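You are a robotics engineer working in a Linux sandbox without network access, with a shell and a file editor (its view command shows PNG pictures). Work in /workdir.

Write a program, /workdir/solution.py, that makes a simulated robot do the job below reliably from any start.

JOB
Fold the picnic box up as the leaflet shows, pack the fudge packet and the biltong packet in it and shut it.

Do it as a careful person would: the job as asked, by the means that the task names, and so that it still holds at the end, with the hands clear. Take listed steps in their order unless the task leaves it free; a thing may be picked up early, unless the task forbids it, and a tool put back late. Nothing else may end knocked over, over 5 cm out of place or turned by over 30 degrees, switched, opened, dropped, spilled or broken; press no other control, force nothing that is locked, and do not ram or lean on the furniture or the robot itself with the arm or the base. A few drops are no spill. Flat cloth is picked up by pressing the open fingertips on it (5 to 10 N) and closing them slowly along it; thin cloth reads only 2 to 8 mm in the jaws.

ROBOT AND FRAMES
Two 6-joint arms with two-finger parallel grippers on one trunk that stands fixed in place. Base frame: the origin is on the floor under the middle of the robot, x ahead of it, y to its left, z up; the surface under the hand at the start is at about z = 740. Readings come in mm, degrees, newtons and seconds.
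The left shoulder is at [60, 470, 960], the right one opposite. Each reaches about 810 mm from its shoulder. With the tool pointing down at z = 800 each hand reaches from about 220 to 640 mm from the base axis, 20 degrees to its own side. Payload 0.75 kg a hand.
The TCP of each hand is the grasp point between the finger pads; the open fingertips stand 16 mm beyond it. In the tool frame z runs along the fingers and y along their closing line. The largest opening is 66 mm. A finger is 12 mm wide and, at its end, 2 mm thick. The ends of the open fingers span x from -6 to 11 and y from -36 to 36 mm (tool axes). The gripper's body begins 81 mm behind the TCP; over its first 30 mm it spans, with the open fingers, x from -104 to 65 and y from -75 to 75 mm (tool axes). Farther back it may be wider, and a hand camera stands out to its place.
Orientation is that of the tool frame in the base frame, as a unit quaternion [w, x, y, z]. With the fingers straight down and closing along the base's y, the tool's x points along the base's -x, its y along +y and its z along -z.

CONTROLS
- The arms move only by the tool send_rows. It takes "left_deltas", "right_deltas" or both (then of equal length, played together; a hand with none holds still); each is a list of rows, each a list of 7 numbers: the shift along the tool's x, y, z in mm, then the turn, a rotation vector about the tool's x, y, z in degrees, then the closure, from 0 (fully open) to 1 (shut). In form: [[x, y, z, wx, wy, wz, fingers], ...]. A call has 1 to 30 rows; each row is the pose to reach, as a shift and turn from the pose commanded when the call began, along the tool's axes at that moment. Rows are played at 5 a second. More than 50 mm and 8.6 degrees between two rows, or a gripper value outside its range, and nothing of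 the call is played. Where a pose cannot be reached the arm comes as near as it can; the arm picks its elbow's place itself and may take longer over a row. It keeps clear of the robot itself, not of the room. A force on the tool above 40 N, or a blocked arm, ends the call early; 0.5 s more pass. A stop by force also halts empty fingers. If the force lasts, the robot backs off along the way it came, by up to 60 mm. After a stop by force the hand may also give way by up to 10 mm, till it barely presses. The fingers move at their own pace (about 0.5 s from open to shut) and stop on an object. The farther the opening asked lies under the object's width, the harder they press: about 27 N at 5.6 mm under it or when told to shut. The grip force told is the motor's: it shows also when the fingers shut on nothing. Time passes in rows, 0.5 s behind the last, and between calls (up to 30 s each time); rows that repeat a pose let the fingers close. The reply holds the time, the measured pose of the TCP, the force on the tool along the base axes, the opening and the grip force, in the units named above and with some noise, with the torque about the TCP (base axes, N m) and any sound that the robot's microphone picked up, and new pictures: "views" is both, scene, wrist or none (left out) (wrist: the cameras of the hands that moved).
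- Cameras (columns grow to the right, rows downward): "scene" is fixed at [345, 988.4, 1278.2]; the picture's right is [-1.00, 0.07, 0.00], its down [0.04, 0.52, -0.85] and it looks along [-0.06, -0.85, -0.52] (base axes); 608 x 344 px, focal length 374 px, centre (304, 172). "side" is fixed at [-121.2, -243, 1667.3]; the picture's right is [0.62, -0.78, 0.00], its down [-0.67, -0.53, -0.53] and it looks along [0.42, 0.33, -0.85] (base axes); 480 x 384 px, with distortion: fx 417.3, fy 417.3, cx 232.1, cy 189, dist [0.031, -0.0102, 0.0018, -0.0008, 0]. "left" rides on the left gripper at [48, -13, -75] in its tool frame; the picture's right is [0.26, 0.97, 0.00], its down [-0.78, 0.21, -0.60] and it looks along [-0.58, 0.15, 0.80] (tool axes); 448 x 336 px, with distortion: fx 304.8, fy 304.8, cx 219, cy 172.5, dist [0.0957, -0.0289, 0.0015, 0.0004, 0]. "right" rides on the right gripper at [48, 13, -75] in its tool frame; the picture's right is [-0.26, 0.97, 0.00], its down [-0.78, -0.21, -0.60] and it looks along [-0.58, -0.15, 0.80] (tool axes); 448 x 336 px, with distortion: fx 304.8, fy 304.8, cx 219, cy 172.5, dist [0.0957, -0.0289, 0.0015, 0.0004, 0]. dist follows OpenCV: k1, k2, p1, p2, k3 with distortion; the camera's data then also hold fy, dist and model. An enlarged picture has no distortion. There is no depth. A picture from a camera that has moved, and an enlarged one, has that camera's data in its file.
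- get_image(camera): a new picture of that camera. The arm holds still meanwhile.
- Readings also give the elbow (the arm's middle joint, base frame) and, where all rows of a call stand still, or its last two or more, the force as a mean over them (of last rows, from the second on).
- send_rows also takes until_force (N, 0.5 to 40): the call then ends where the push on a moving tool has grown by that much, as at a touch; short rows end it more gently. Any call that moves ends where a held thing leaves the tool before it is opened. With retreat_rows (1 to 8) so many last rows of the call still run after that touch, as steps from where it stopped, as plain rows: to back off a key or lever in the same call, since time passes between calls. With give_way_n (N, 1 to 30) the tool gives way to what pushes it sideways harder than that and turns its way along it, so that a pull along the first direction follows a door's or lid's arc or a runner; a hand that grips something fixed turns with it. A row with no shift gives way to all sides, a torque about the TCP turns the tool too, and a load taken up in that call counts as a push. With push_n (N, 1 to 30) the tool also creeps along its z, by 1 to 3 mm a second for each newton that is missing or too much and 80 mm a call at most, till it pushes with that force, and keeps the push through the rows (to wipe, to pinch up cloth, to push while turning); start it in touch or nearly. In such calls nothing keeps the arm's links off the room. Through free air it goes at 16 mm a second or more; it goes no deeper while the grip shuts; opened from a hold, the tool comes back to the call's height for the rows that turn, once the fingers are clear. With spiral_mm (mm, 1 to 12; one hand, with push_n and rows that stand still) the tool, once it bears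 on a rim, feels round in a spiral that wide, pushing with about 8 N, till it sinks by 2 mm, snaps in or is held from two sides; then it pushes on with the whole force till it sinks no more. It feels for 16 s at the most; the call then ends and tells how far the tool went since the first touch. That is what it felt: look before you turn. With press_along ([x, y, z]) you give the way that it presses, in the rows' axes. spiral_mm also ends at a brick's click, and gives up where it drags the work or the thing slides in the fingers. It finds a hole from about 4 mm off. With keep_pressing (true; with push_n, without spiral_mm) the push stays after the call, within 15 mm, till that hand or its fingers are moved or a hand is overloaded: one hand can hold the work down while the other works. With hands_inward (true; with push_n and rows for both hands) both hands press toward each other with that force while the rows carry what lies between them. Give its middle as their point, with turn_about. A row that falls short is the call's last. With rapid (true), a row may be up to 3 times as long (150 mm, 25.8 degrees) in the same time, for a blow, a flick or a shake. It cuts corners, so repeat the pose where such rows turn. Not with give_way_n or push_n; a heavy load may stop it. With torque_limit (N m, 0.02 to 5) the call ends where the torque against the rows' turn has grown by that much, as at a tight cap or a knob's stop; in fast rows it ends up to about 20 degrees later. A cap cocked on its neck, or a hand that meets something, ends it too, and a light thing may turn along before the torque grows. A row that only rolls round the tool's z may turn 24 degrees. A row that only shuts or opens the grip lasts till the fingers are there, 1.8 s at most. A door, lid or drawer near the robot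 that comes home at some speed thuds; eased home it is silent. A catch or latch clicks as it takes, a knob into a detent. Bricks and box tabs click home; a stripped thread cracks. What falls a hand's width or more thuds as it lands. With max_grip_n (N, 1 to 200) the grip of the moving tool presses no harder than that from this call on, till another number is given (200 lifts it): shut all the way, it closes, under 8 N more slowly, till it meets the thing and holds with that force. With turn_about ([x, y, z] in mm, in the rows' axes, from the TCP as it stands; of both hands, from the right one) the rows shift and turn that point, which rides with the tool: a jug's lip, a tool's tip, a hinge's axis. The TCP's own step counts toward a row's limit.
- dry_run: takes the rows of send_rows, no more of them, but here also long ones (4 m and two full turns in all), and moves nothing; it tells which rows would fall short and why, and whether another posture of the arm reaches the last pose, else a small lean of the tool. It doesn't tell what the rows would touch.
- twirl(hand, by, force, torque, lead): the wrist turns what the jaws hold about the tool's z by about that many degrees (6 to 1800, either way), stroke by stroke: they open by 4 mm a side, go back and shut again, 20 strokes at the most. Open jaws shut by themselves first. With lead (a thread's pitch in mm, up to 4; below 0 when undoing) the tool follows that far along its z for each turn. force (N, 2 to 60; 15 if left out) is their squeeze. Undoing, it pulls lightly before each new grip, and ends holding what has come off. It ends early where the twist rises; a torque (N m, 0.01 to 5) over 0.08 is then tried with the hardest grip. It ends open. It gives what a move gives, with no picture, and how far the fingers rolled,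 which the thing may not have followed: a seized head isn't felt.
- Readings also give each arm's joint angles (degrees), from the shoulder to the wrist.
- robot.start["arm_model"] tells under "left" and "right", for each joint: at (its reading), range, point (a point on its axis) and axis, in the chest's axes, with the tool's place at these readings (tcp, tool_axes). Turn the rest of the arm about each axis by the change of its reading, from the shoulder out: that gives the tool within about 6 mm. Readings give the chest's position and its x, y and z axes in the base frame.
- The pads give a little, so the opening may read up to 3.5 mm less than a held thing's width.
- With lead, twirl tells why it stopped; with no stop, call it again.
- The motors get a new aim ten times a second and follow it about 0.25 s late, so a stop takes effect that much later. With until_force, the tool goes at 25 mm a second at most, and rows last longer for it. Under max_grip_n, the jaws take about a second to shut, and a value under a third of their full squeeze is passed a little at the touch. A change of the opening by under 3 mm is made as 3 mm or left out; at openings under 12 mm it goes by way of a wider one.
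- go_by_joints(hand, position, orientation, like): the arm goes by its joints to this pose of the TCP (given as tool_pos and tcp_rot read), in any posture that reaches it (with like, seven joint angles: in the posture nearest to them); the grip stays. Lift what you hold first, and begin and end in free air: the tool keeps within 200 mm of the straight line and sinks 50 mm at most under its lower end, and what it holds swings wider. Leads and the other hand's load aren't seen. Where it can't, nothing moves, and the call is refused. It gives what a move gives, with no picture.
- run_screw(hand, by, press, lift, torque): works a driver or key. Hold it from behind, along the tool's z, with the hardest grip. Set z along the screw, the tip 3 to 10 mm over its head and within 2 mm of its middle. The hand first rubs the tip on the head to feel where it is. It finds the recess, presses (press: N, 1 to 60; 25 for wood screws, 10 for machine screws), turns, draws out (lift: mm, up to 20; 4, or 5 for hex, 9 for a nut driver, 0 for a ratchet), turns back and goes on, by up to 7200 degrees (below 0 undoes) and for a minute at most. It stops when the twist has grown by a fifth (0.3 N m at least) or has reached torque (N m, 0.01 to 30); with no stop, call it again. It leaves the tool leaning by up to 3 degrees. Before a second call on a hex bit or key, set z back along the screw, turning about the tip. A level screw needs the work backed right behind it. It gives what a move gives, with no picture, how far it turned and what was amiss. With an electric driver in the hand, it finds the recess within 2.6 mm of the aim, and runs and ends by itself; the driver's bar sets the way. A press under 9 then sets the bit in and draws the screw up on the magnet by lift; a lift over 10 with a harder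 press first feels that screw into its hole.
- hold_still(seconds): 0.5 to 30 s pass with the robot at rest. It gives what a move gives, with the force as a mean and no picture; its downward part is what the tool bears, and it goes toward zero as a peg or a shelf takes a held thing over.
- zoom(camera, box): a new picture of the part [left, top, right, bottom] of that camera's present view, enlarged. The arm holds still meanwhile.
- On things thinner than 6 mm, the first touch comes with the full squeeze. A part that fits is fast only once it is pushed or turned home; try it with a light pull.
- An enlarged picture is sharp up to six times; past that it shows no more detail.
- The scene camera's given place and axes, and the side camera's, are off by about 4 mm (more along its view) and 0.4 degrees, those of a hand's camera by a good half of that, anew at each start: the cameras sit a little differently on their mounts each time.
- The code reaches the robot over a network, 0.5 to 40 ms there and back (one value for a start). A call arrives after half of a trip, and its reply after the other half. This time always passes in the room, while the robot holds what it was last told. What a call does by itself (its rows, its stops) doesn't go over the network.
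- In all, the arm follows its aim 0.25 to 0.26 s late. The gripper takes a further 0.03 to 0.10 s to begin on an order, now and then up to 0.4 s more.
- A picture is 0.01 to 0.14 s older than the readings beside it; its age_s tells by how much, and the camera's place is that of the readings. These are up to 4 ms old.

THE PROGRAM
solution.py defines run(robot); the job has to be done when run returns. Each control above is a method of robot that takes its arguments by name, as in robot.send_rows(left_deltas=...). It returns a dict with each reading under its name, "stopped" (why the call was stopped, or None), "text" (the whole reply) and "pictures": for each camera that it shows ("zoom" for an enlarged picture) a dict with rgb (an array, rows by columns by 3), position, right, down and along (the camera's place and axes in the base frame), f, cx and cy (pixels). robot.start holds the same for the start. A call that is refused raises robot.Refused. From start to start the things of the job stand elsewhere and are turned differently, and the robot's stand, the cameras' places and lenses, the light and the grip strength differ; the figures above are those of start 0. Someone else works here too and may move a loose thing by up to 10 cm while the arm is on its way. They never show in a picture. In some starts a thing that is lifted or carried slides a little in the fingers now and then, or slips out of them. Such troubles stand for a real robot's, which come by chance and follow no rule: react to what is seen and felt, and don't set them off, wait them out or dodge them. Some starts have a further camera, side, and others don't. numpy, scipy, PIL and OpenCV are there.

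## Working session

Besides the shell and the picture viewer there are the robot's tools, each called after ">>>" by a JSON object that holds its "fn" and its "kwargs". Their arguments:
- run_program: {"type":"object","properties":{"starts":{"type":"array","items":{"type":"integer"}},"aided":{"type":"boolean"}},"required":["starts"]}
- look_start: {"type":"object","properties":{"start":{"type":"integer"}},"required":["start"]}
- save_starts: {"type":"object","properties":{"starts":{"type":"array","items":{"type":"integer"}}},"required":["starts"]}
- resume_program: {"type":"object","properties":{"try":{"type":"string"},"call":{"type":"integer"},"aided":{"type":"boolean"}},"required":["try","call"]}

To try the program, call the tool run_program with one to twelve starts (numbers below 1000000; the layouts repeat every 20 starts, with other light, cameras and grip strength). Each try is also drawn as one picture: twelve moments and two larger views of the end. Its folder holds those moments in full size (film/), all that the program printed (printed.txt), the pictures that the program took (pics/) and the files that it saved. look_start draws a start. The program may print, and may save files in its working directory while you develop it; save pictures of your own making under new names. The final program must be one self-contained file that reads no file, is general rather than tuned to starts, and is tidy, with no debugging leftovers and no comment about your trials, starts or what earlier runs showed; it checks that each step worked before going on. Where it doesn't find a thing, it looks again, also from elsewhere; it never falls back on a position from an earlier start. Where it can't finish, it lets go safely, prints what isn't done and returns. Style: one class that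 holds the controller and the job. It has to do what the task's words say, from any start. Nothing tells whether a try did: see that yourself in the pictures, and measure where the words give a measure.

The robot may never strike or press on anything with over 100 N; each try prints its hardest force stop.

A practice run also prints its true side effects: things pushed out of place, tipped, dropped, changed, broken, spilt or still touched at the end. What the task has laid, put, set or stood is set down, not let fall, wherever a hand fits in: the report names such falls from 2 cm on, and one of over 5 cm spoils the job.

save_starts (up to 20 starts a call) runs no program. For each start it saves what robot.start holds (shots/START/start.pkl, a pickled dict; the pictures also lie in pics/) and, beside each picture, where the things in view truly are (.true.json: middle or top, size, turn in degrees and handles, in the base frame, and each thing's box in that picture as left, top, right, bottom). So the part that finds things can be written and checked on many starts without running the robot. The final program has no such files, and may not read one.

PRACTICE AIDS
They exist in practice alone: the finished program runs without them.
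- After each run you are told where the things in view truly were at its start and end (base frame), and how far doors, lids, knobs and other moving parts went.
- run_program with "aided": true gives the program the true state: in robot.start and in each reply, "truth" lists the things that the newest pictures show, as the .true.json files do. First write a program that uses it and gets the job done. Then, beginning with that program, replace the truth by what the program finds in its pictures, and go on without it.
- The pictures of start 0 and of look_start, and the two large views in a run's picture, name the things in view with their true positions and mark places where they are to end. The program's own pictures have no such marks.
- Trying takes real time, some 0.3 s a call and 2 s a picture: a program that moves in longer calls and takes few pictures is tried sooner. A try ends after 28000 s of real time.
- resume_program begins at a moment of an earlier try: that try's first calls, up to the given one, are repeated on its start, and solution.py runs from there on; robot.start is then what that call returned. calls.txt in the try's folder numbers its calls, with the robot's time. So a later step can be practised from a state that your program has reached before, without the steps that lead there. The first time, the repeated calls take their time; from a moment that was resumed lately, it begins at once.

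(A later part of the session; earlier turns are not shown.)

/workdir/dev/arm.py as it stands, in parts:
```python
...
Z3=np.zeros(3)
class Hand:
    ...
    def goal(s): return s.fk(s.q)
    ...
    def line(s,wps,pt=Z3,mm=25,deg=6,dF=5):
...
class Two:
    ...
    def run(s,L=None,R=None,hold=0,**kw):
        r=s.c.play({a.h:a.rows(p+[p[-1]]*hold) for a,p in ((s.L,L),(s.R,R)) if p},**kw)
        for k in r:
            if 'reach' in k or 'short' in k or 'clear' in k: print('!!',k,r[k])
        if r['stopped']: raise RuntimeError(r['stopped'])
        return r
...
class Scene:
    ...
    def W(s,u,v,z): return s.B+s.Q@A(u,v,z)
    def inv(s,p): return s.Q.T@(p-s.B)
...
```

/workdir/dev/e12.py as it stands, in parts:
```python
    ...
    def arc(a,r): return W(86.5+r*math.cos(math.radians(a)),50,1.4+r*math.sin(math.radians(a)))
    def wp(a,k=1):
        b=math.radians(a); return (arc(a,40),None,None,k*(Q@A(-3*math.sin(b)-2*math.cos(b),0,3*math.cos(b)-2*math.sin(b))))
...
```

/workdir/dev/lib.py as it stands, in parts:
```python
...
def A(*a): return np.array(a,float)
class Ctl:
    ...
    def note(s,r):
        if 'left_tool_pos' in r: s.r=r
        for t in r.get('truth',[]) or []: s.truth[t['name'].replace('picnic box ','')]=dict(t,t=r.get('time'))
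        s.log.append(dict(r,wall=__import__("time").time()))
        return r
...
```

>>> {"fn": "resume_program", "kwargs": {"try": "021_start12", "call": 53, "aided": true}}

```text
start 12: the program ran to its end; ended at 88 s after 31 calls; force stops 1, the hardest at 43 N; side effects: none; picture: runs/023_start12/film.png
truly, at the start (base frame, mm): picnic box middle [375.0, 124.0, 741.0], turned 8.0 degrees; fudge packet middle [304.0, -193.0, 751.0], turned -94.0 degrees; picnic box inside top [375.0, 126.0, 743.0], turned 8.0 degrees; biltong packet middle [424.0, -258.0, 751.0], turned 177.0 degrees; picnic box left side middle [263.0, 109.0, 741.0], turned to 0.0 degrees (shut 90.0, open 0.0); picnic box front wall middle [391.0, 7.0, 741.0], turned to -0.0 degrees (shut 90.0, open 0.0); picnic box left front ear middle [279.0, -7.0, 741.0], turned to -0.0 degrees (shut 90.0, open 0.0); picnic box wall top middle [395.0, -22.0, 741.0], turned to -0.0 degrees (shut 90.0, open 0.0); picnic box inner wall middle [399.0, -52.0, 741.0], turned to -0.0 degrees (shut 90.0, open 0.0); picnic box right side middle [487.0, 140.0, 741.0], turned to 0.0 degrees (shut 90.0, open 0.0); picnic box back wall middle [359.0, 242.0, 741.0], turned to -0.0 degrees (shut 90.0, open 0.0); picnic box right front ear middle [503.0, 23.0, 741.0], turned to -0.0 degrees (shut 90.0, open 0.0); picnic box left back ear middle [247.0, 225.0, 741.0], turned to 0.0 degrees (shut 90.0, open 0.0); picnic box right back ear middle [471.0, 256.0, 741.0], turned to 0.0 degrees (shut 90.0, open 0.0); picnic box lid middle [344.0, 354.0, 741.0], turned to 0.0 degrees (shut 90.0, open 0.0); soap mould leaflet middle [676.0, -126.0, 873.0], turned 90.0 degrees
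truly, at the end (base frame, mm): picnic box middle [368.0, 126.0, 742.0], turned 8.0 degrees; fudge packet middle [304.0, -193.0, 751.0], turned -94.0 degrees; picnic box inside top [368.0, 127.0, 743.0], turned 8.0 degrees; biltong packet middle [424.0, -258.0, 751.0], turned 177.0 degrees; picnic box front wall middle [385.0, 9.0, 742.0], turned to 0.0 degrees (shut 90.0, open 0.0); picnic box wall top middle [389.0, -21.0, 742.0], turned to -0.0 degrees (shut 90.0, open 0.0); picnic box right front ear middle [480.0, 23.0, 766.0], turned to -0.1 degrees (shut 90.0, open 0.0); picnic box right side middle [464.0, 139.0, 766.0], turned to 67.0 degrees (shut 90.0, open 0.0); picnic box right back ear middle [447.0, 256.0, 766.0], turned to -0.1 degrees (shut 90.0, open 0.0); picnic box inner wall middle [393.0, -50.0, 742.0], turned to -0.0 degrees (shut 90.0, open 0.0); picnic box left front ear middle [273.0, -7.0, 742.0], turned to 1.2 degrees (shut 90.0, open 0.0); picnic box left side middle [256.0, 110.0, 742.0], turned to 0.1 degrees (shut 90.0, open 0.0); picnic box leaflet middle [674.0, 311.0, 873.0], turned -90.0 degrees; picnic box back wall middle [351.0, 243.0, 741.0], turned to -0.0 degrees (shut 90.0, open 0.0); picnic box right lid wing middle [437.0, 373.0, 742.0], turned to 0.0 degrees (shut 90.0, open 0.0); picnic box left back ear middle [239.0, 226.0, 742.0], turned to 0.2 degrees (shut 90.0, open 0.0)
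truly, parts that move: picnic box left side turns from 90 (shut) to 0 (open) degrees: 0 at the start, 0 to 0.1 on the way, 0.1 at the end; picnic box front wall turns from 90 (shut) to 0 (open) degrees: -0 at the start, -0 to 0.5 on the way, 0 at the end; picnic box left front ear turns from 90 (shut) to 0 (open) degrees: -0 at the start, -0 to 1.2 on the way, 1.2 at the end; picnic box wall top turns from 90 (shut) to 0 (open) degrees: -0 at the start, -0 to -0 on the way, -0 at the end; picnic box inner wall turns from 90 (shut) to 0 (open) degrees: -0 at the start, -0 to -0 on the way, -0 at the end; picnic box right side turns from 90 (shut) to 0 (open) degrees: 0 at the start, 0 to 134.1 on the way, 67 at the end; picnic box back wall turns from 90 (shut) to 0 (open) degrees: -0 at the start, -0 to 0.1 on the way, -0 at the end; picnic box right front ear turns from 90 (shut) to 0 (open) degrees: -0 at the start, -0.1 to -0 on the way, -0.1 at the end
```

```bash
cd /workdir; dev/show 4 0.55
```

```text
[55] off t=38.6 {'right side': 23.2} [370.0, 125.0, 742.0] 7.0 0
    left tip [153.4  50.5   9.7] goal [150.  50.   8.] F [-0.3  0.   1.6] gap 0.0
    right tip [ 10.4 -49.2   2.2] goal [ 10. -50.   3.] F [ 4.6  7.8 19. ] gap 0.0
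   20 left tip [132.9  49.4  22.3] goal [124.1  50.   15.1] F [10.7 -1.6 -0.3] gap 0.0
[60] 20 t=47.5 {'left front ear': 1.2, 'right side': 39.8} [369.0, 126.0, 741.0] 8.0 0
   50 left tip [114.9  49.5  37.1] goal [112.2  50.   32. ] F [ 9.  -2.1  0.4] gap 0.0
[62] 50 t=48.6 {'left front ear': 1.2, 'right side': 64.4} [368.0, 126.0, 741.0] 8.0 0
   released left tip [150.1  52.4  36. ] goal [150.  50.  36.] F [-5.4  2.5  0.4] gap 0.0
[64] released t=50.2 {'left front ear': 1.2, 'right side': 29.5} [368.0, 126.0, 741.0] 8.0 0
   85 left tip [92.  47.8 45.2] goal [90.  50.  41.2] F [ 7.  -2.6  1.9] gap 0.0
[67] 85 t=53.7 {'left front ear': 1.2, 'right side': 88.9} [368.0, 126.0, 741.0] 8.0 0
   released left tip [150.2  54.3  41.1] goal [150.   50.   41.2] F [-5.3  3.2  0.1] gap 0.0
[69] released t=55.6 {'left front ear': 1.2, 'right side': 42.7} [368.0, 126.0, 741.0] 8.0 0
   115 left tip [71.8 47.8 40.2] goal [69.6 50.  37.7] F [ 6.4 -4.2  0.8] gap 0.0
[72] 115 t=59.7 {'left front ear': 1.2, 'right side': 112.2} [368.0, 126.0, 741.0] 8.0 0
   released left tip [149.1  53.7  35.9] goal [150.   50.   37.7] F [-5.6  2.8  0.9] gap 0.0
[74] released t=62.1 {'left front ear': 1.2, 'right side': 55.9} [368.0, 126.0, 741.0] 8.0 0
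   145 left tip [62.  52.1 28.8] goal [53.7 50.  24.3] F [ 4.  -0.5  4.7] gap 0.0
[77] 145 t=66.3 {'left front ear': 1.2, 'right side': 134.1} [368.0, 126.0, 741.0] 8.0 0
   released left tip [149.6  53.5  36.4] goal [150.  50.  36.] F [-4.6  3.7  0.3] gap 0.0
[79] released t=69.1 {'left front ear': 1.2, 'right side': 67.0} [368.0, 126.0, 741.0] 8.0 0
   off left tip [150.5  54.1  88.6] goal [150.  50.  90.] F [-0.7  1.  -1.5] gap 0.0
[82] off t=72.4 {'left front ear': 1.2, 'right side': 67.0} [368.0, 126.0, 742.0] 8.0 0
   waited left tip [153.   53.3  94.6] goal [150.  50.  90.] F [-0.2 -1.1  0.2] gap 0.0
[84] waited t=87.9 {'left front ear': 1.2, 'right side': 67.0} [368.0, 126.0, 742.0] 8.0 0
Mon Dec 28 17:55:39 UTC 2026
```

```bash
cd /workdir; python3 - <<'E'
s=open('dev/e12.py').read()
a=s.index("    a0=20")
s=s[:a]+'''    a0=20
    def rel():
        p=S.inv(L.goal()[0]+L.goal()[1]@t)
        T.run(L.line([(W(p[0]+10,50,40),None,None,Z3),(W(140,50,40),)],t,12)); lk('released')
    T.run(L.line([wp(b,1+b/150) for b in range(30,131,10)],t,10)); lk(130)
    for a in (145,160,175):
        b=math.radians(a); T.run(L.line([(arc(a,42)+A(0,0,1.4),None,None,Q@A(-9*math.sin(b),0,9*math.cos(b)))],t,5)); lk(a)
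    T.run(L.line([(None,None,None,(0,0,-20))],t,5)); lk('hard')
    rel()
    T.run(L.line([wp(b,1+b/150) for b in range(70,171,10)],t,10)); lk(170)
    c.note(robot.hold_still(seconds=12)); lk('held')
    rel()
'''
open('dev/e12.py','w').write(s)
E
dev/rs 021_start12 53 dev/arm.py dev/e12.py
```

```text
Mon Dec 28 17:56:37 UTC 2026
```

>>> {"fn": "resume_program", "kwargs": {"try": "021_start12", "call": 53, "aided": true}}

```text
start 12: the program ran to its end; ended at 76 s after 25 calls; force stops 1, the hardest at 43 N; side effects: picnic is still touched; picture: runs/024_start12/film.png
truly, at the start (base frame, mm): picnic box middle [375.0, 124.0, 741.0], turned 8.0 degrees; fudge packet middle [304.0, -193.0, 751.0], turned -94.0 degrees; picnic box inside top [375.0, 126.0, 743.0], turned 8.0 degrees; biltong packet middle [424.0, -258.0, 751.0], turned 177.0 degrees; picnic box left side middle [263.0, 109.0, 741.0], turned to 0.0 degrees (shut 90.0, open 0.0); picnic box front wall middle [391.0, 7.0, 741.0], turned to -0.0 degrees (shut 90.0, open 0.0); picnic box left front ear middle [279.0, -7.0, 741.0], turned to -0.0 degrees (shut 90.0, open 0.0); picnic box wall top middle [395.0, -22.0, 741.0], turned to -0.0 degrees (shut 90.0, open 0.0); picnic box inner wall middle [399.0, -52.0, 741.0], turned to -0.0 degrees (shut 90.0, open 0.0); picnic box right side middle [487.0, 140.0, 741.0], turned to 0.0 degrees (shut 90.0, open 0.0); picnic box back wall middle [359.0, 242.0, 741.0], turned to -0.0 degrees (shut 90.0, open 0.0); picnic box right front ear middle [503.0, 23.0, 741.0], turned to -0.0 degrees (shut 90.0, open 0.0); picnic box left back ear middle [247.0, 225.0, 741.0], turned to 0.0 degrees (shut 90.0, open 0.0); picnic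 box right back ear middle [471.0, 256.0, 741.0], turned to 0.0 degrees (shut 90.0, open 0.0); picnic box lid middle [344.0, 354.0, 741.0], turned to 0.0 degrees (shut 90.0, open 0.0); soap mould leaflet middle [676.0, -126.0, 873.0], turned 90.0 degrees
truly, at the end (base frame, mm): picnic box middle [367.0, 126.0, 741.0], turned 8.0 degrees; fudge packet middle [304.0, -193.0, 751.0], turned -94.0 degrees; picnic box inside top [367.0, 127.0, 743.0], turned 8.0 degrees; biltong packet middle [424.0, -258.0, 751.0], turned 177.0 degrees; picnic box front wall middle [385.0, 9.0, 742.0], turned to 0.1 degrees (shut 90.0, open 0.0); picnic box right side middle [453.0, 138.0, 768.0], turned to 90.2 degrees (shut 90.0, open 0.0); picnic box right back ear middle [450.0, 253.0, 768.0], turned to -28.9 degrees (shut 90.0, open 0.0); picnic box wall top middle [389.0, -21.0, 742.0], turned to -0.0 degrees (shut 90.0, open 0.0); picnic box right front ear middle [484.0, 28.0, 768.0], turned to -28.9 degrees (shut 90.0, open 0.0); picnic box inner wall middle [393.0, -50.0, 742.0], turned to -0.0 degrees (shut 90.0, open 0.0); picnic box left front ear middle [273.0, -7.0, 742.0], turned to 1.1 degrees (shut 90.0, open 0.0); picnic box left side middle [256.0, 109.0, 742.0], turned to 0.1 degrees (shut 90.0, open 0.0); picnic box back wall middle [350.0, 243.0, 742.0], turned to 0.0 degrees (shut 90.0, open 0.0); picnic box right lid wing middle [435.0, 373.0, 742.0], turned to 0.0 degrees (shut 90.0, open 0.0); picnic box leaflet middle [674.0, 311.0, 873.0], turned -90.0 degrees; picnic box left back ear middle [238.0, 225.0, 742.0], turned to 0.2 degrees (shut 90.0, open 0.0)
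truly, parts that move: picnic box left side turns from 90 (shut) to 0 (open) degrees: 0 at the start, 0 to 0.1 on the way, 0.1 at the end; picnic box front wall turns from 90 (shut) to 0 (open) degrees: -0 at the start, -0 to 0.5 on the way, 0.1 at the end; picnic box left front ear turns from 90 (shut) to 0 (open) degrees: -0 at the start, -0 to 1.2 on the way, 1.1 at the end; picnic box wall top turns from 90 (shut) to 0 (open) degrees: -0 at the start, -0 to -0 on the way, -0 at the end; picnic box inner wall turns from 90 (shut) to 0 (open) degrees: -0 at the start, -0 to -0 on the way, -0 at the end; picnic box right side turns from 90 (shut) to 0 (open) degrees: 0 at the start, 0 to 154.5 on the way, 90.2 at the end; picnic box back wall turns from 90 (shut) to 0 (open) degrees: -0 at the start, -0 to 0.1 on the way, 0 at the end; picnic box right front ear turns from 90 (shut) to 0 (open) degrees: -0 at the start, -55.8 to -0 on the way, -28.9 at the end
```

```bash
cd /workdir; dev/show 4 0.55
```

```text
[55] off t=38.6 {'right side': 23.2} [370.0, 125.0, 742.0] 7.0 0
    left tip [154.   51.1   9.7] goal [150.  50.   8.] F [ 0.1 -0.2  2.6] gap 0.0
    right tip [ 10.9 -49.4   2.2] goal [ 10. -50.   3.] F [ 3.4  8.4 18.6] gap 0.0
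   20 left tip [133.2  49.9  22.3] goal [124.1  50.   15.1] F [10.3 -1.3 -0.2] gap 0.0
[60] 20 t=47.4 {'left front ear': 1.2, 'right side': 40.7} [369.0, 126.0, 741.0] 8.0 0
   130 left tip [61.5 49.5 32.9] goal [60.8 50.  32. ] F [ 5.3 -2.3  2. ] gap 0.0
[62] 130 t=50.2 {'left front ear': 1.2, 'right side': 131.1} [369.0, 126.0, 741.0] 8.0 0
   145 left tip [56.3 50.4 30.6] goal [52.1 50.  26.9] F [10.4 -2.6  1.4] gap 0.0
[64] 145 t=51.4 {'left front ear': 1.2, 'right side': 137.4, 'right front ear': -4.8, 'right back ear': -4.7} [368.0, 126.0, 741.0] 8.0 0
   160 left tip [53.5 50.2 26.4] goal [47.  50.  17.2] F [ 0.9  1.8 19.2] gap 0.0
[66] 160 t=52.5 {'left front ear': 1.2, 'right side': 143.9, 'right front ear': -18.6, 'right back ear': -18.6} [368.0, 126.0, 741.0] 8.0 0
   175 left tip [56.2 48.8 21. ] goal [44.7 50.   6.5] F [-2.2  3.6 26. ] gap 0.0
[68] 175 t=53.7 {'left front ear': 1.2, 'right side': 148.4, 'right front ear': -32.4, 'right back ear': -32.4} [368.0, 126.0, 741.0] 8.0 0
   hard left tip [55.4 48.8 17.4] goal [44.7 50.   6.5] F [ 0.   1.4 28.7] gap 0.0
[70] hard t=54.9 {'left front ear': 1.2, 'right side': 154.5, 'right front ear': -54.3, 'right back ear': -54.3} [368.0, 126.0, 741.0] 8.0 0
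   released left tip [140.5  54.2  39.3] goal [140.  50.  40.] F [-5.   2.6  1.5] gap 0.0
[72] released t=57.8 {'left front ear': 1.2, 'right side': 84.6, 'right front ear': -28.9, 'right back ear': -28.9} [368.0, 126.0, 741.0] 8.0 0
   170 left tip [61.  49.4 17.6] goal [47.1 50.   8.3] F [-0.2 -0.5 15.2] gap 0.0
[74] 170 t=61.2 {'left front ear': 1.2, 'right side': 149.6, 'right front ear': -41.3, 'right back ear': -41.3} [368.0, 126.0, 741.0] 8.0 0
   held left tip [60.3 49.3 15.6] goal [47.1 50.   8.3] F [ 0.8 -2.5 13.6] gap 0.0
[76] held t=73.7 {'left front ear': 1.1, 'right side': 153.7, 'right front ear': -55.8, 'right back ear': -55.8} [368.0, 126.0, 741.0] 8.0 0
   released left tip [139.4  53.2  39.5] goal [140.  50.  40.] F [-4.  4.  1.] gap 0.0
[78] released t=76.2 {'left front ear': 1.1, 'right side': 90.2, 'right front ear': -28.9, 'right back ear': -28.9} [367.0, 126.0, 741.0] 8.0 0
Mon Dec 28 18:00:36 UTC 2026
```

```bash
cd /workdir; ls; ls dev; ls runs | tail -30; wc -l dev/*.py; cat dev/mk dev/rs dev/show
```

```text
__pycache__
dev
pics
runs
shots
solution.py
start0
_st.py
arm.py
ba.py
blank.png
blank_raw.png
cal.py
e1.py
e10.py
e11.py
e12.py
e2.py
e3.py
e4.py
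e5.py
e6.py
e7.py
e8.py
e9.py
geo.py
kin.py
lib.py
m.png
m2.png
mk
mont.py
rs
scene0.png
scene12.png
scene18.png
scene6.png
show
stiff.py
summ.py
t.py
tail.py
vis.py
002_start5
003_start6
004_start18
005_start12
005_start18
005_start4
006_start12
006_start18
007_start12
007_start18
008_start18
009_start12
010_start12
011_start12
012_start12
013_start12
014_start12
015_start12
016_start12
017_start12
018_start12
019_start12
020_start12
021_start12
022_start12
023_start12
024_start12
    1 dev/_st.py
   94 dev/arm.py
   38 dev/ba.py
   32 dev/cal.py
   23 dev/e1.py
   15 dev/e10.py
   10 dev/e11.py
   25 dev/e12.py
   28 dev/e2.py
   20 dev/e3.py
   25 dev/e4.py
   20 dev/e5.py
   18 dev/e6.py
   17 dev/e7.py
   12 dev/e8.py
   10 dev/e9.py
   42 dev/geo.py
   36 dev/kin.py
   85 dev/lib.py
   16 dev/mont.py
   11 dev/stiff.py
   17 dev/summ.py
   12 dev/t.py
    7 dev/tail.py
   91 dev/vis.py
  705 total
#!/bin/bash
cd /workdir; cat dev/lib.py dev/kin.py dev/vis.py "$@" dev/tail.py > solution.py; python3 -m py_compile solution.py; date
#!/usr/bin/env python3
# rs RUN CALL files... : build solution.py for a resume from that call
import sys,pickle,subprocess
run,call=sys.argv[1],int(sys.argv[2])
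L=pickle.load(open(f'/workdir/runs/{run}/log.pkl','rb'))
off=L[0].get('call0',0); i=call-off
k=max(j for j in range(i+1) if 'cmd' in L[j])
truth={}
for r in L[:i+1]:
    for t in r.get('truth',[]) or []: truth[t['name'].replace('picnic box ','')]=dict(t,t=r.get('time'))
cams={n:{k:(v.tolist() if hasattr(v,'tolist') else v) for k,v in p.items() if k!='rgb'}|{'shape':p['rgb'].shape if 'rgb' in p else p['shape']} for n,p in L[0]['cams'].items()} if 'cams' in L[0] else {n:{k:(v.tolist() if hasattr(v,'tolist') else v) for k,v in p.items() if k!='rgb'}|{'shape':p['rgb'].shape} for n,p in L[0]['pictures'].items()}
st={'call':call,'cmd':{h:[x.tolist() for x in v] for h,v in L[k]['cmd'].items()},'two':L[k].get('two'),'g':L[k].get('g'),'truth':truth,'cams':cams,
    'r':{a:b for a,b in L[k].items() if a not in('pictures','truth','cmd','text','two','cams','arm_model')}}
open('/workdir/dev/_st.py','w').write('RESUME='+repr(st).replace('array(','np.array(')+'\n')
subprocess.run(['/workdir/dev/mk','dev/_st.py',*sys.argv[3:]])
#!/bin/bash
# show [cols] [scale] [first] : output and montage of the newest run
cd /workdir; rm -f dev/m.png; D=$(ls -d runs/* | tail -1); cat $D/out.txt; F=$(ls $D/pics/*.png | grep -v /000_ | tail -n +${3:-1}); [ -n "$F" ] && python3 dev/mont.py dev/m.png ${1:-3} ${2:-0.7} $F; date
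```

```bash
cd /workdir; cat dev/lib.py dev/kin.py dev/arm.py dev/tail.py
```

```text
import numpy as np, pickle, math
from scipy.spatial.transform import Rotation as Rot
np.set_printoptions(precision=1,suppress=True,linewidth=200)
H=('left','right')
def q2R(q): return Rot.from_quat([q[1],q[2],q[3],q[0]]).as_matrix()
def R2q(R):
    q=Rot.from_matrix(R).as_quat(); return [float(q[3]),float(q[0]),float(q[1]),float(q[2])]
def rv(v): return Rot.from_rotvec(np.radians(np.asarray(v,float))).as_matrix()
def lg(R): return np.degrees(Rot.from_matrix(R).as_rotvec())
def Rx(a): return rv([a,0,0])
def Ry(a): return rv([0,a,0])
def Rz(a): return rv([0,0,a])
DOWN=np.diag([-1.,1,-1])
def A(*a): return np.array(a,float)
class Ctl:
    def __init__(s,robot):
        s.robot=robot; s.r=robot.start; s.log=[]; RS=globals().get('RESUME'); s.RS=RS; s.two=None
        if RS and 'left_tool_pos' not in s.r: s.r=RS['r']
        s.cams=RS['cams'] if RS else {n:dict(p,shape=p['rgb'].shape) for n,p in robot.start['pictures'].items()}
        s.cmd={h:s.meas(h) for h in H}
        s.g={h:float(np.clip(1-s.r[h+'_finger_gap']/66,0,1)) for h in H}
        for h in H:
            if s.r[h+'_grasp_force']>5: s.g[h]=1.0
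        s.truth={}; s.call0=0
        if RS:
            s.cmd={h:(np.array(p),np.array(R)) for h,(p,R) in RS['cmd'].items()}; s.truth=RS['truth']; s.g=RS['g'] or s.g; s.call0=RS['call']
        s.note(robot.start); s.log[0].update(call0=s.call0,cams=s.cams)
        if RS: s.log[0].update(s.r,cmd=dict(s.cmd),two=RS['two'],g=dict(s.g),truth=[dict(t,name=k) for k,t in s.truth.items()])
    def note(s,r):
        if 'left_tool_pos' in r: s.r=r
        for t in r.get('truth',[]) or []: s.truth[t['name'].replace('picnic box ','')]=dict(t,t=r.get('time'))
        s.log.append(dict(r,wall=__import__("time").time()))
        return r
    def save(s): pickle.dump(s.log,open('log.pkl','wb'))
    def meas(s,h): return np.array(s.r[h+'_tool_pos'],float),q2R(s.r[h+'_tcp_rot'])
    def force(s,h): return np.array(s.r[h+'_force'],float)
    def play(s,paths,**kw):
        n=max(len(p) for p in paths.values())
        paths={h:list(p)+[p[-1]]*(n-len(p)) for h,p in paths.items()}
        views=kw.pop('views',None)
        for k in range(0,n,30):
            args={}
            for h,p in paths.items():
                p0,R0=s.cmd[h]
                args[h+'_deltas']=[[float(x) for x in (*(R0.T@(q-p0)),*lg(R0.T@R),g)] for q,R,g in p[k:k+30]]
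            if views and k+30>=n: args['views']=views
            r=s.note(s.robot.send_rows(**args,**kw))
            for h,p in paths.items():
                q,R,g=p[k:k+30][-1]; s.cmd[h]=(q,R); s.g[h]=g
            s.log[-1].update(cmd=dict(s.cmd),hands=list(paths),g=dict(s.g),two=s.two.state() if s.two else None)
            if r['stopped']:
                print('STOPPED',r['stopped'])
                for h in paths: s.cmd[h]=s.meas(h)
                break
        return r
    def line(s,h,wps,mm=30,deg=6,hold=0):
        p0,R0=s.cmd[h]; g=s.g[h]; out=[]
        for w in wps:
            p,R,g1=(list(w)+[None,None])[:3]
            p=p0 if p is None else np.asarray(p,float); R=R0 if R is None else R
            g1=g if g1 is None else g1
            d=lg(R0.T@R)
            n=max(1,math.ceil(np.linalg.norm(p-p0)/mm),math.ceil(np.linalg.norm(d)/deg))
            out+=[(p0+(p-p0)*i/n,R0@rv(d*i/n),g1) for i in range(1,n+1)]
            p0,R0,g=p,R,g1
        return out+[out[-1]]*hold
    def go(s,h,p=None,R=None,g=None,mm=30,deg=6,hold=0,**kw):
        return s.play({h:s.line(h,[(p,R,g)],mm,deg,hold)},**kw)
    def both(s,l,r,mm=30,deg=6,hold=0,**kw):
        return s.play({'left':s.line('left',[l],mm,deg,hold),'right':s.line('right',[r],mm,deg,hold)},**kw)
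    def st(s,h,tag=''):
        p,R=s.meas(h); c,C=s.cmd[h]
        print(f"{tag} t={s.r['time']:.1f} {h} p={p} cmd-p={c-p} rot={lg(C@R.T)} F={s.force(h)} gap={s.r[h+'_finger_gap']} gf={s.r[h+'_grasp_force']}")
    def pic(s,cam):
        r=s.note(s.robot.get_image(camera=cam)); return r['pictures'][cam]
    def zoom(s,cam,box):
        r=s.note(s.robot.zoom(camera=cam,box=[float(b) for b in box])); return r['pictures']['zoom']
    def zoom_at(s,cam,P,width):
        c=s.cams[cam] if cam in('scene','side') else s.pic(cam)
        d=np.asarray(P,float)-c['position']; z=d@c['along']
        u=c['cx']+c['f']*(d@c['right'])/z; v=c['cy']+c['f']*(d@c['down'])/z
        hh,ww=(c['shape'] if 'shape' in c else c['rgb'].shape)[:2]; w=width/2*c['f']/z; h=w*hh/ww
        return s.zoom(cam,[max(0,u-w),max(0,v-h),min(ww,u+w),min(hh,v+h)])
    def angles(s):
        return {k:t['now'] for k,t in s.truth.items() if 'now' in t and t['t']==s.log[-1].get('time')}
SH={'left':A(60,470,960),'right':A(60,-470,960)}
SG={'left':A(-1,1,1,-1,1,-1),'right':A(1,1,1,1,1,1)}
UP=A(60,0,300); FORE=300.; HAND=200.
def joints_of(r,h): return np.array(r[h+'_joint angles'],float)[[0,1,3,4,5,6]]*SG[h]
def fk(h,q,full=False):
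    R1=Rz(q[0]); R2=R1@Ry(q[1]); e=SH[h]+R2@UP
    R3=R2@Ry(q[2]); w=e+R3@A(0,0,FORE)
    R4=R3@Rz(q[3]); R5=R4@Ry(q[4]); R6=R5@Rz(q[5])
    p=w+R6@A(0,0,HAND)
    if not full: return p,R6
    ax=[A(0,0,1),R1[:,1],R1[:,1],R3[:,2],R4[:,1],R5[:,2]]; pt=[SH[h],SH[h],e,w,w,w]
    J=np.array([np.r_[np.cross(a,p-o),a] for a,o in zip(ax,pt)]).T
    return p,R6,J,e,w
def ik(h,p,R):
    w=p-R[:,2]*HAND-SH[h]
    q0=math.degrees(math.atan2(w[1],w[0])); r=math.hypot(w[0],w[1]); d=math.hypot(r,w[2]); L=math.hypot(60,300)
    cb=(d*d-L*L-FORE*FORE)/(2*L*FORE)
    if abs(cb)>1: return None
    b=math.acos(cb); a=math.atan2(r,w[2])-math.atan2(FORE*math.sin(b),L+FORE*math.cos(b))
    off=math.atan2(60,300); q1=math.degrees(a-off); q2=math.degrees(b+off)
    M=(Rz(q0)@Ry(q1+q2)).T@R
    q4=math.degrees(math.acos(np.clip(M[2,2],-1,1)))
    q3=math.degrees(math.atan2(M[1,2],M[0,2])); q5=math.degrees(math.atan2(M[2,1],-M[2,0]))
    return A(q0,q1,q2,q3,q4,q5)
LIM=np.array([[-175,175],[-104,70],[2,178],[-175,175],[-105,126],[-175,175]],float)
def qcmd(c,h): return ik(h,*c.cmd[h])
def jpath(c,h,qs,g=None,mm=35,deg=7):
    q0=qcmd(c,h); out=[]; g=c.g[h] if g is None else g
    for q1 in qs:
        n=1
        while True:
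            P=[fk(h,q0+(q1-q0)*i/n) for i in range(n+1)]
            if all(np.linalg.norm(a[0]-b[0])<=mm and np.linalg.norm(lg(a[1].T@b[1]))<=deg for a,b in zip(P,P[1:])): break
            n+=1
        out+=[(p,R,g) for p,R in P[1:]]; q0=q1
    return out
FRIC=A(.3,.68,.3,.1,.2,.3)
KJ=A(60,265,227,60,45,10.4)*math.pi/180
CALS={18:{'left':[-0.92,0.3,0.54,2.97,0.72,2.5,7.82,-1.54,3.34],'right':[0.32,0.16,-0.12,-1.4,1.39,-0.76,3.86,3.73,-0.08]},
      12:{'left':[-0.97,-0.09,0.81,2.76,-0.12,-2.97,5.78,-2.93,2.96],'right':[-0.55,0.59,-0.46,0.96,2.76,-5.55,7.22,0.15,3.06]}}
def TIP(y=0): return A(2.5,y,16)
Z3=np.zeros(3)
class Hand:
    def __init__(s,c,h,cal):
        s.c,s.h=c,h; s.dq,s.sh=A(*cal[:6]),A(*cal[6:9]); s.dir=np.zeros(6); s.trim=A(0,-.2,.1,0,-.1,0)
        s.q=s.qm(); s.g=c.g[h]; s.load=np.zeros(6); s.F=np.zeros(3)
    def qm(s): return ik(s.h,*s.c.meas(s.h))
    def fk(s,q): p,R=fk(s.h,q+s.dq); return p+s.sh,R
    def ik(s,p,R):
        q=ik(s.h,p-s.sh,R)
        if q is None: raise ValueError(f'{s.h} unreachable {p}')
        q=q-s.dq
        if (q<LIM[:,0]+1).any() or (q>LIM[:,1]-1).any(): raise ValueError(f'{s.h} joint limit {q} at {p}')
        return q
    def pose(s): return s.fk(s.qm())
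    def goal(s): return s.fk(s.q)
    def at(s,pt): p,R=s.pose(); return p+R@pt
    def bend(s,q,F,pt):
        if not F.any(): return np.zeros(6)
        p,R,J,_,_=fk(s.h,q+s.dq,True)
        return J.T@np.r_[F,np.cross(R@pt,F)]/1000/KJ
    def line(s,wps,pt=Z3,mm=25,deg=6,dF=5):
        p0,R0=s.goal(); p0=p0+R0@pt; g=s.g; F0=s.F; out=[]
        for w in wps:
            p,R,g1,F=(list(w)+[None]*3)[:4]
            p=p0 if p is None else p; R=R0 if R is None else R; g=g if g1 is None else g1; F=F0 if F is None else A(*F)
            d=lg(R0.T@R); n=max(1,math.ceil(np.linalg.norm(p-p0)/mm),math.ceil(np.linalg.norm(d)/deg),math.ceil(np.linalg.norm(F-F0)/dF))
            for i in range(1,n+1):
                Ri=R0@rv(d*i/n); q=s.ik(p0+(p-p0)*i/n-Ri@pt,Ri); Fi=F0+(F-F0)*i/n
                out.append((q,g,Fi,s.bend(q,Fi,pt)))
            p0,R0,F0=p,R,F
        return out
    def joint(s,p,R,g=None,pt=Z3):
        q0,q1=s.q,s.ik(p-R@pt,R); n=1; g=s.g if g is None else g
        while True:
            P=[fk(s.h,q0+(q1-q0)*i/n) for i in range(n+1)]
            if all(np.linalg.norm(a[0]-b[0])<=33 and np.linalg.norm(lg(a[1].T@b[1]))<=6.2 for a,b in zip(P,P[1:])): break
            n+=1
        return [(q0+(q1-q0)*i/n,g,Z3,np.zeros(6)) for i in range(1,n+1)]
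    def stay(s,g=None): return [(s.q,s.g if g is None else g,s.F,s.load)]
    def rows(s,path):
        out=[]
        for q,g,F,load in path:
            s.dir=np.clip(s.dir+(q+load-s.q-s.load)/0.12,-1,1); s.q,s.g,s.F,s.load=q,g,F,load
            out.append((*fk(s.h,q+load+s.dir*FRIC+s.trim),g))
        return out
class Two:
    def __init__(s,c,cal):
        s.c=c; s.L=Hand(c,'left',cal['left']); s.R=Hand(c,'right',cal['right']); c.two=s
        if c.RS:
            for a in (s.L,s.R):
                q,g,d,t,F,l=c.RS['two'][a.h]; a.q,a.g,a.dir,a.trim,a.F,a.load=A(*q),g,A(*d),A(*t),A(*F),A(*l)
    def run(s,L=None,R=None,hold=0,**kw):
        r=s.c.play({a.h:a.rows(p+[p[-1]]*hold) for a,p in ((s.L,L),(s.R,R)) if p},**kw)
        for k in r:
            if 'reach' in k or 'short' in k or 'clear' in k: print('!!',k,r[k])
        if r['stopped']: raise RuntimeError(r['stopped'])
        return r
    def go(s,a,path,**kw): return s.run(**{a.h[0].upper():path},**kw)
    def settle(s,*hands,n=3,tol=1.2,rot=.5):
        for k in range(n):
            paths={}
            for a in hands:
                e=a.q-a.qm(); d=a.goal()[0]-a.pose()[0]
                if np.linalg.norm(d)>tol or np.linalg.norm(lg(a.goal()[1].T@a.pose()[1]))>rot:
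                    step=np.where(np.abs(e)>0.08,e*.8,0)
                    a.dir=np.where(step!=0,np.sign(step),a.dir); a.trim=np.clip(a.trim+step,-2,2)
                    paths[a.h[0].upper()]=a.stay()
            if not paths: break
            s.run(**paths)
    def state(s): return {a.h:(a.q.tolist(),a.g,a.dir.tolist(),a.trim.tolist(),a.F.tolist(),a.load.tolist()) for a in (s.L,s.R)}
class Scene:
    def __init__(s,c,T):
        s.c,s.T=c,T; s.upd()
    def upd(s):
        t=s.c.truth; s.B=A(*t['picnic box']['centre']); s.B[2]=740; yaw=t['picnic box']['yaw']
        ps=[(A(*t[n]['pivot']),v) for n,v in (('front wall',-91.5),('back wall',91.7)) if n in t and t[n]['t']==t['picnic box']['t']]
        if len(ps)==2:
            d=ps[1][0]-ps[0][0]; yaw=(yaw+np.degrees(np.arctan2(-d[0],d[1])))/2
        s.Q=Rz(yaw)
    def W(s,u,v,z): return s.B+s.Q@A(u,v,z)
    def inv(s,p): return s.Q.T@(p-s.B)
    def look(s,tag,cam='scene',at=(0,0,50),w=450):
        c=s.c; c.zoom_at(cam,s.W(*at),w); b=c.truth['picnic box']
        print(f"[{len(c.log)-1+c.call0}] {tag} t={c.r['time']}",{k:v for k,v in c.angles().items() if abs(v)>0.5},b['centre'],b['yaw'],b['tilt'])
    def tip(s,a,pt,tag=''):
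        p,R=a.goal(); print(f"   {tag} {a.h} tip {s.inv(a.at(pt))} goal {s.inv(p+R@pt)} F {s.c.force(a.h)} gap {s.c.r[a.h+'_finger_gap']}")
    def tips(s,a,tag=''):
        g=s.c.r[a.h+'_finger_gap']
        print(f"   {tag} {a.h} +y {s.inv(a.at(TIP(g/2)))} -y {s.inv(a.at(TIP(-g/2)))} F {s.Q.T@s.c.force(a.h)} T {s.Q.T@A(*s.c.r[a.h+'_ft_torque'])*100} gap {g} gf {s.c.r[a.h+'_grasp_force']} dq {a.q-a.qm()}")
def run(robot):
    import traceback, contextlib
    c=Ctl(robot)
    with open('out.txt','w') as f, contextlib.redirect_stdout(f):
        try: main(c,robot)
        except Exception: traceback.print_exc(file=f)
        finally: c.save()
```

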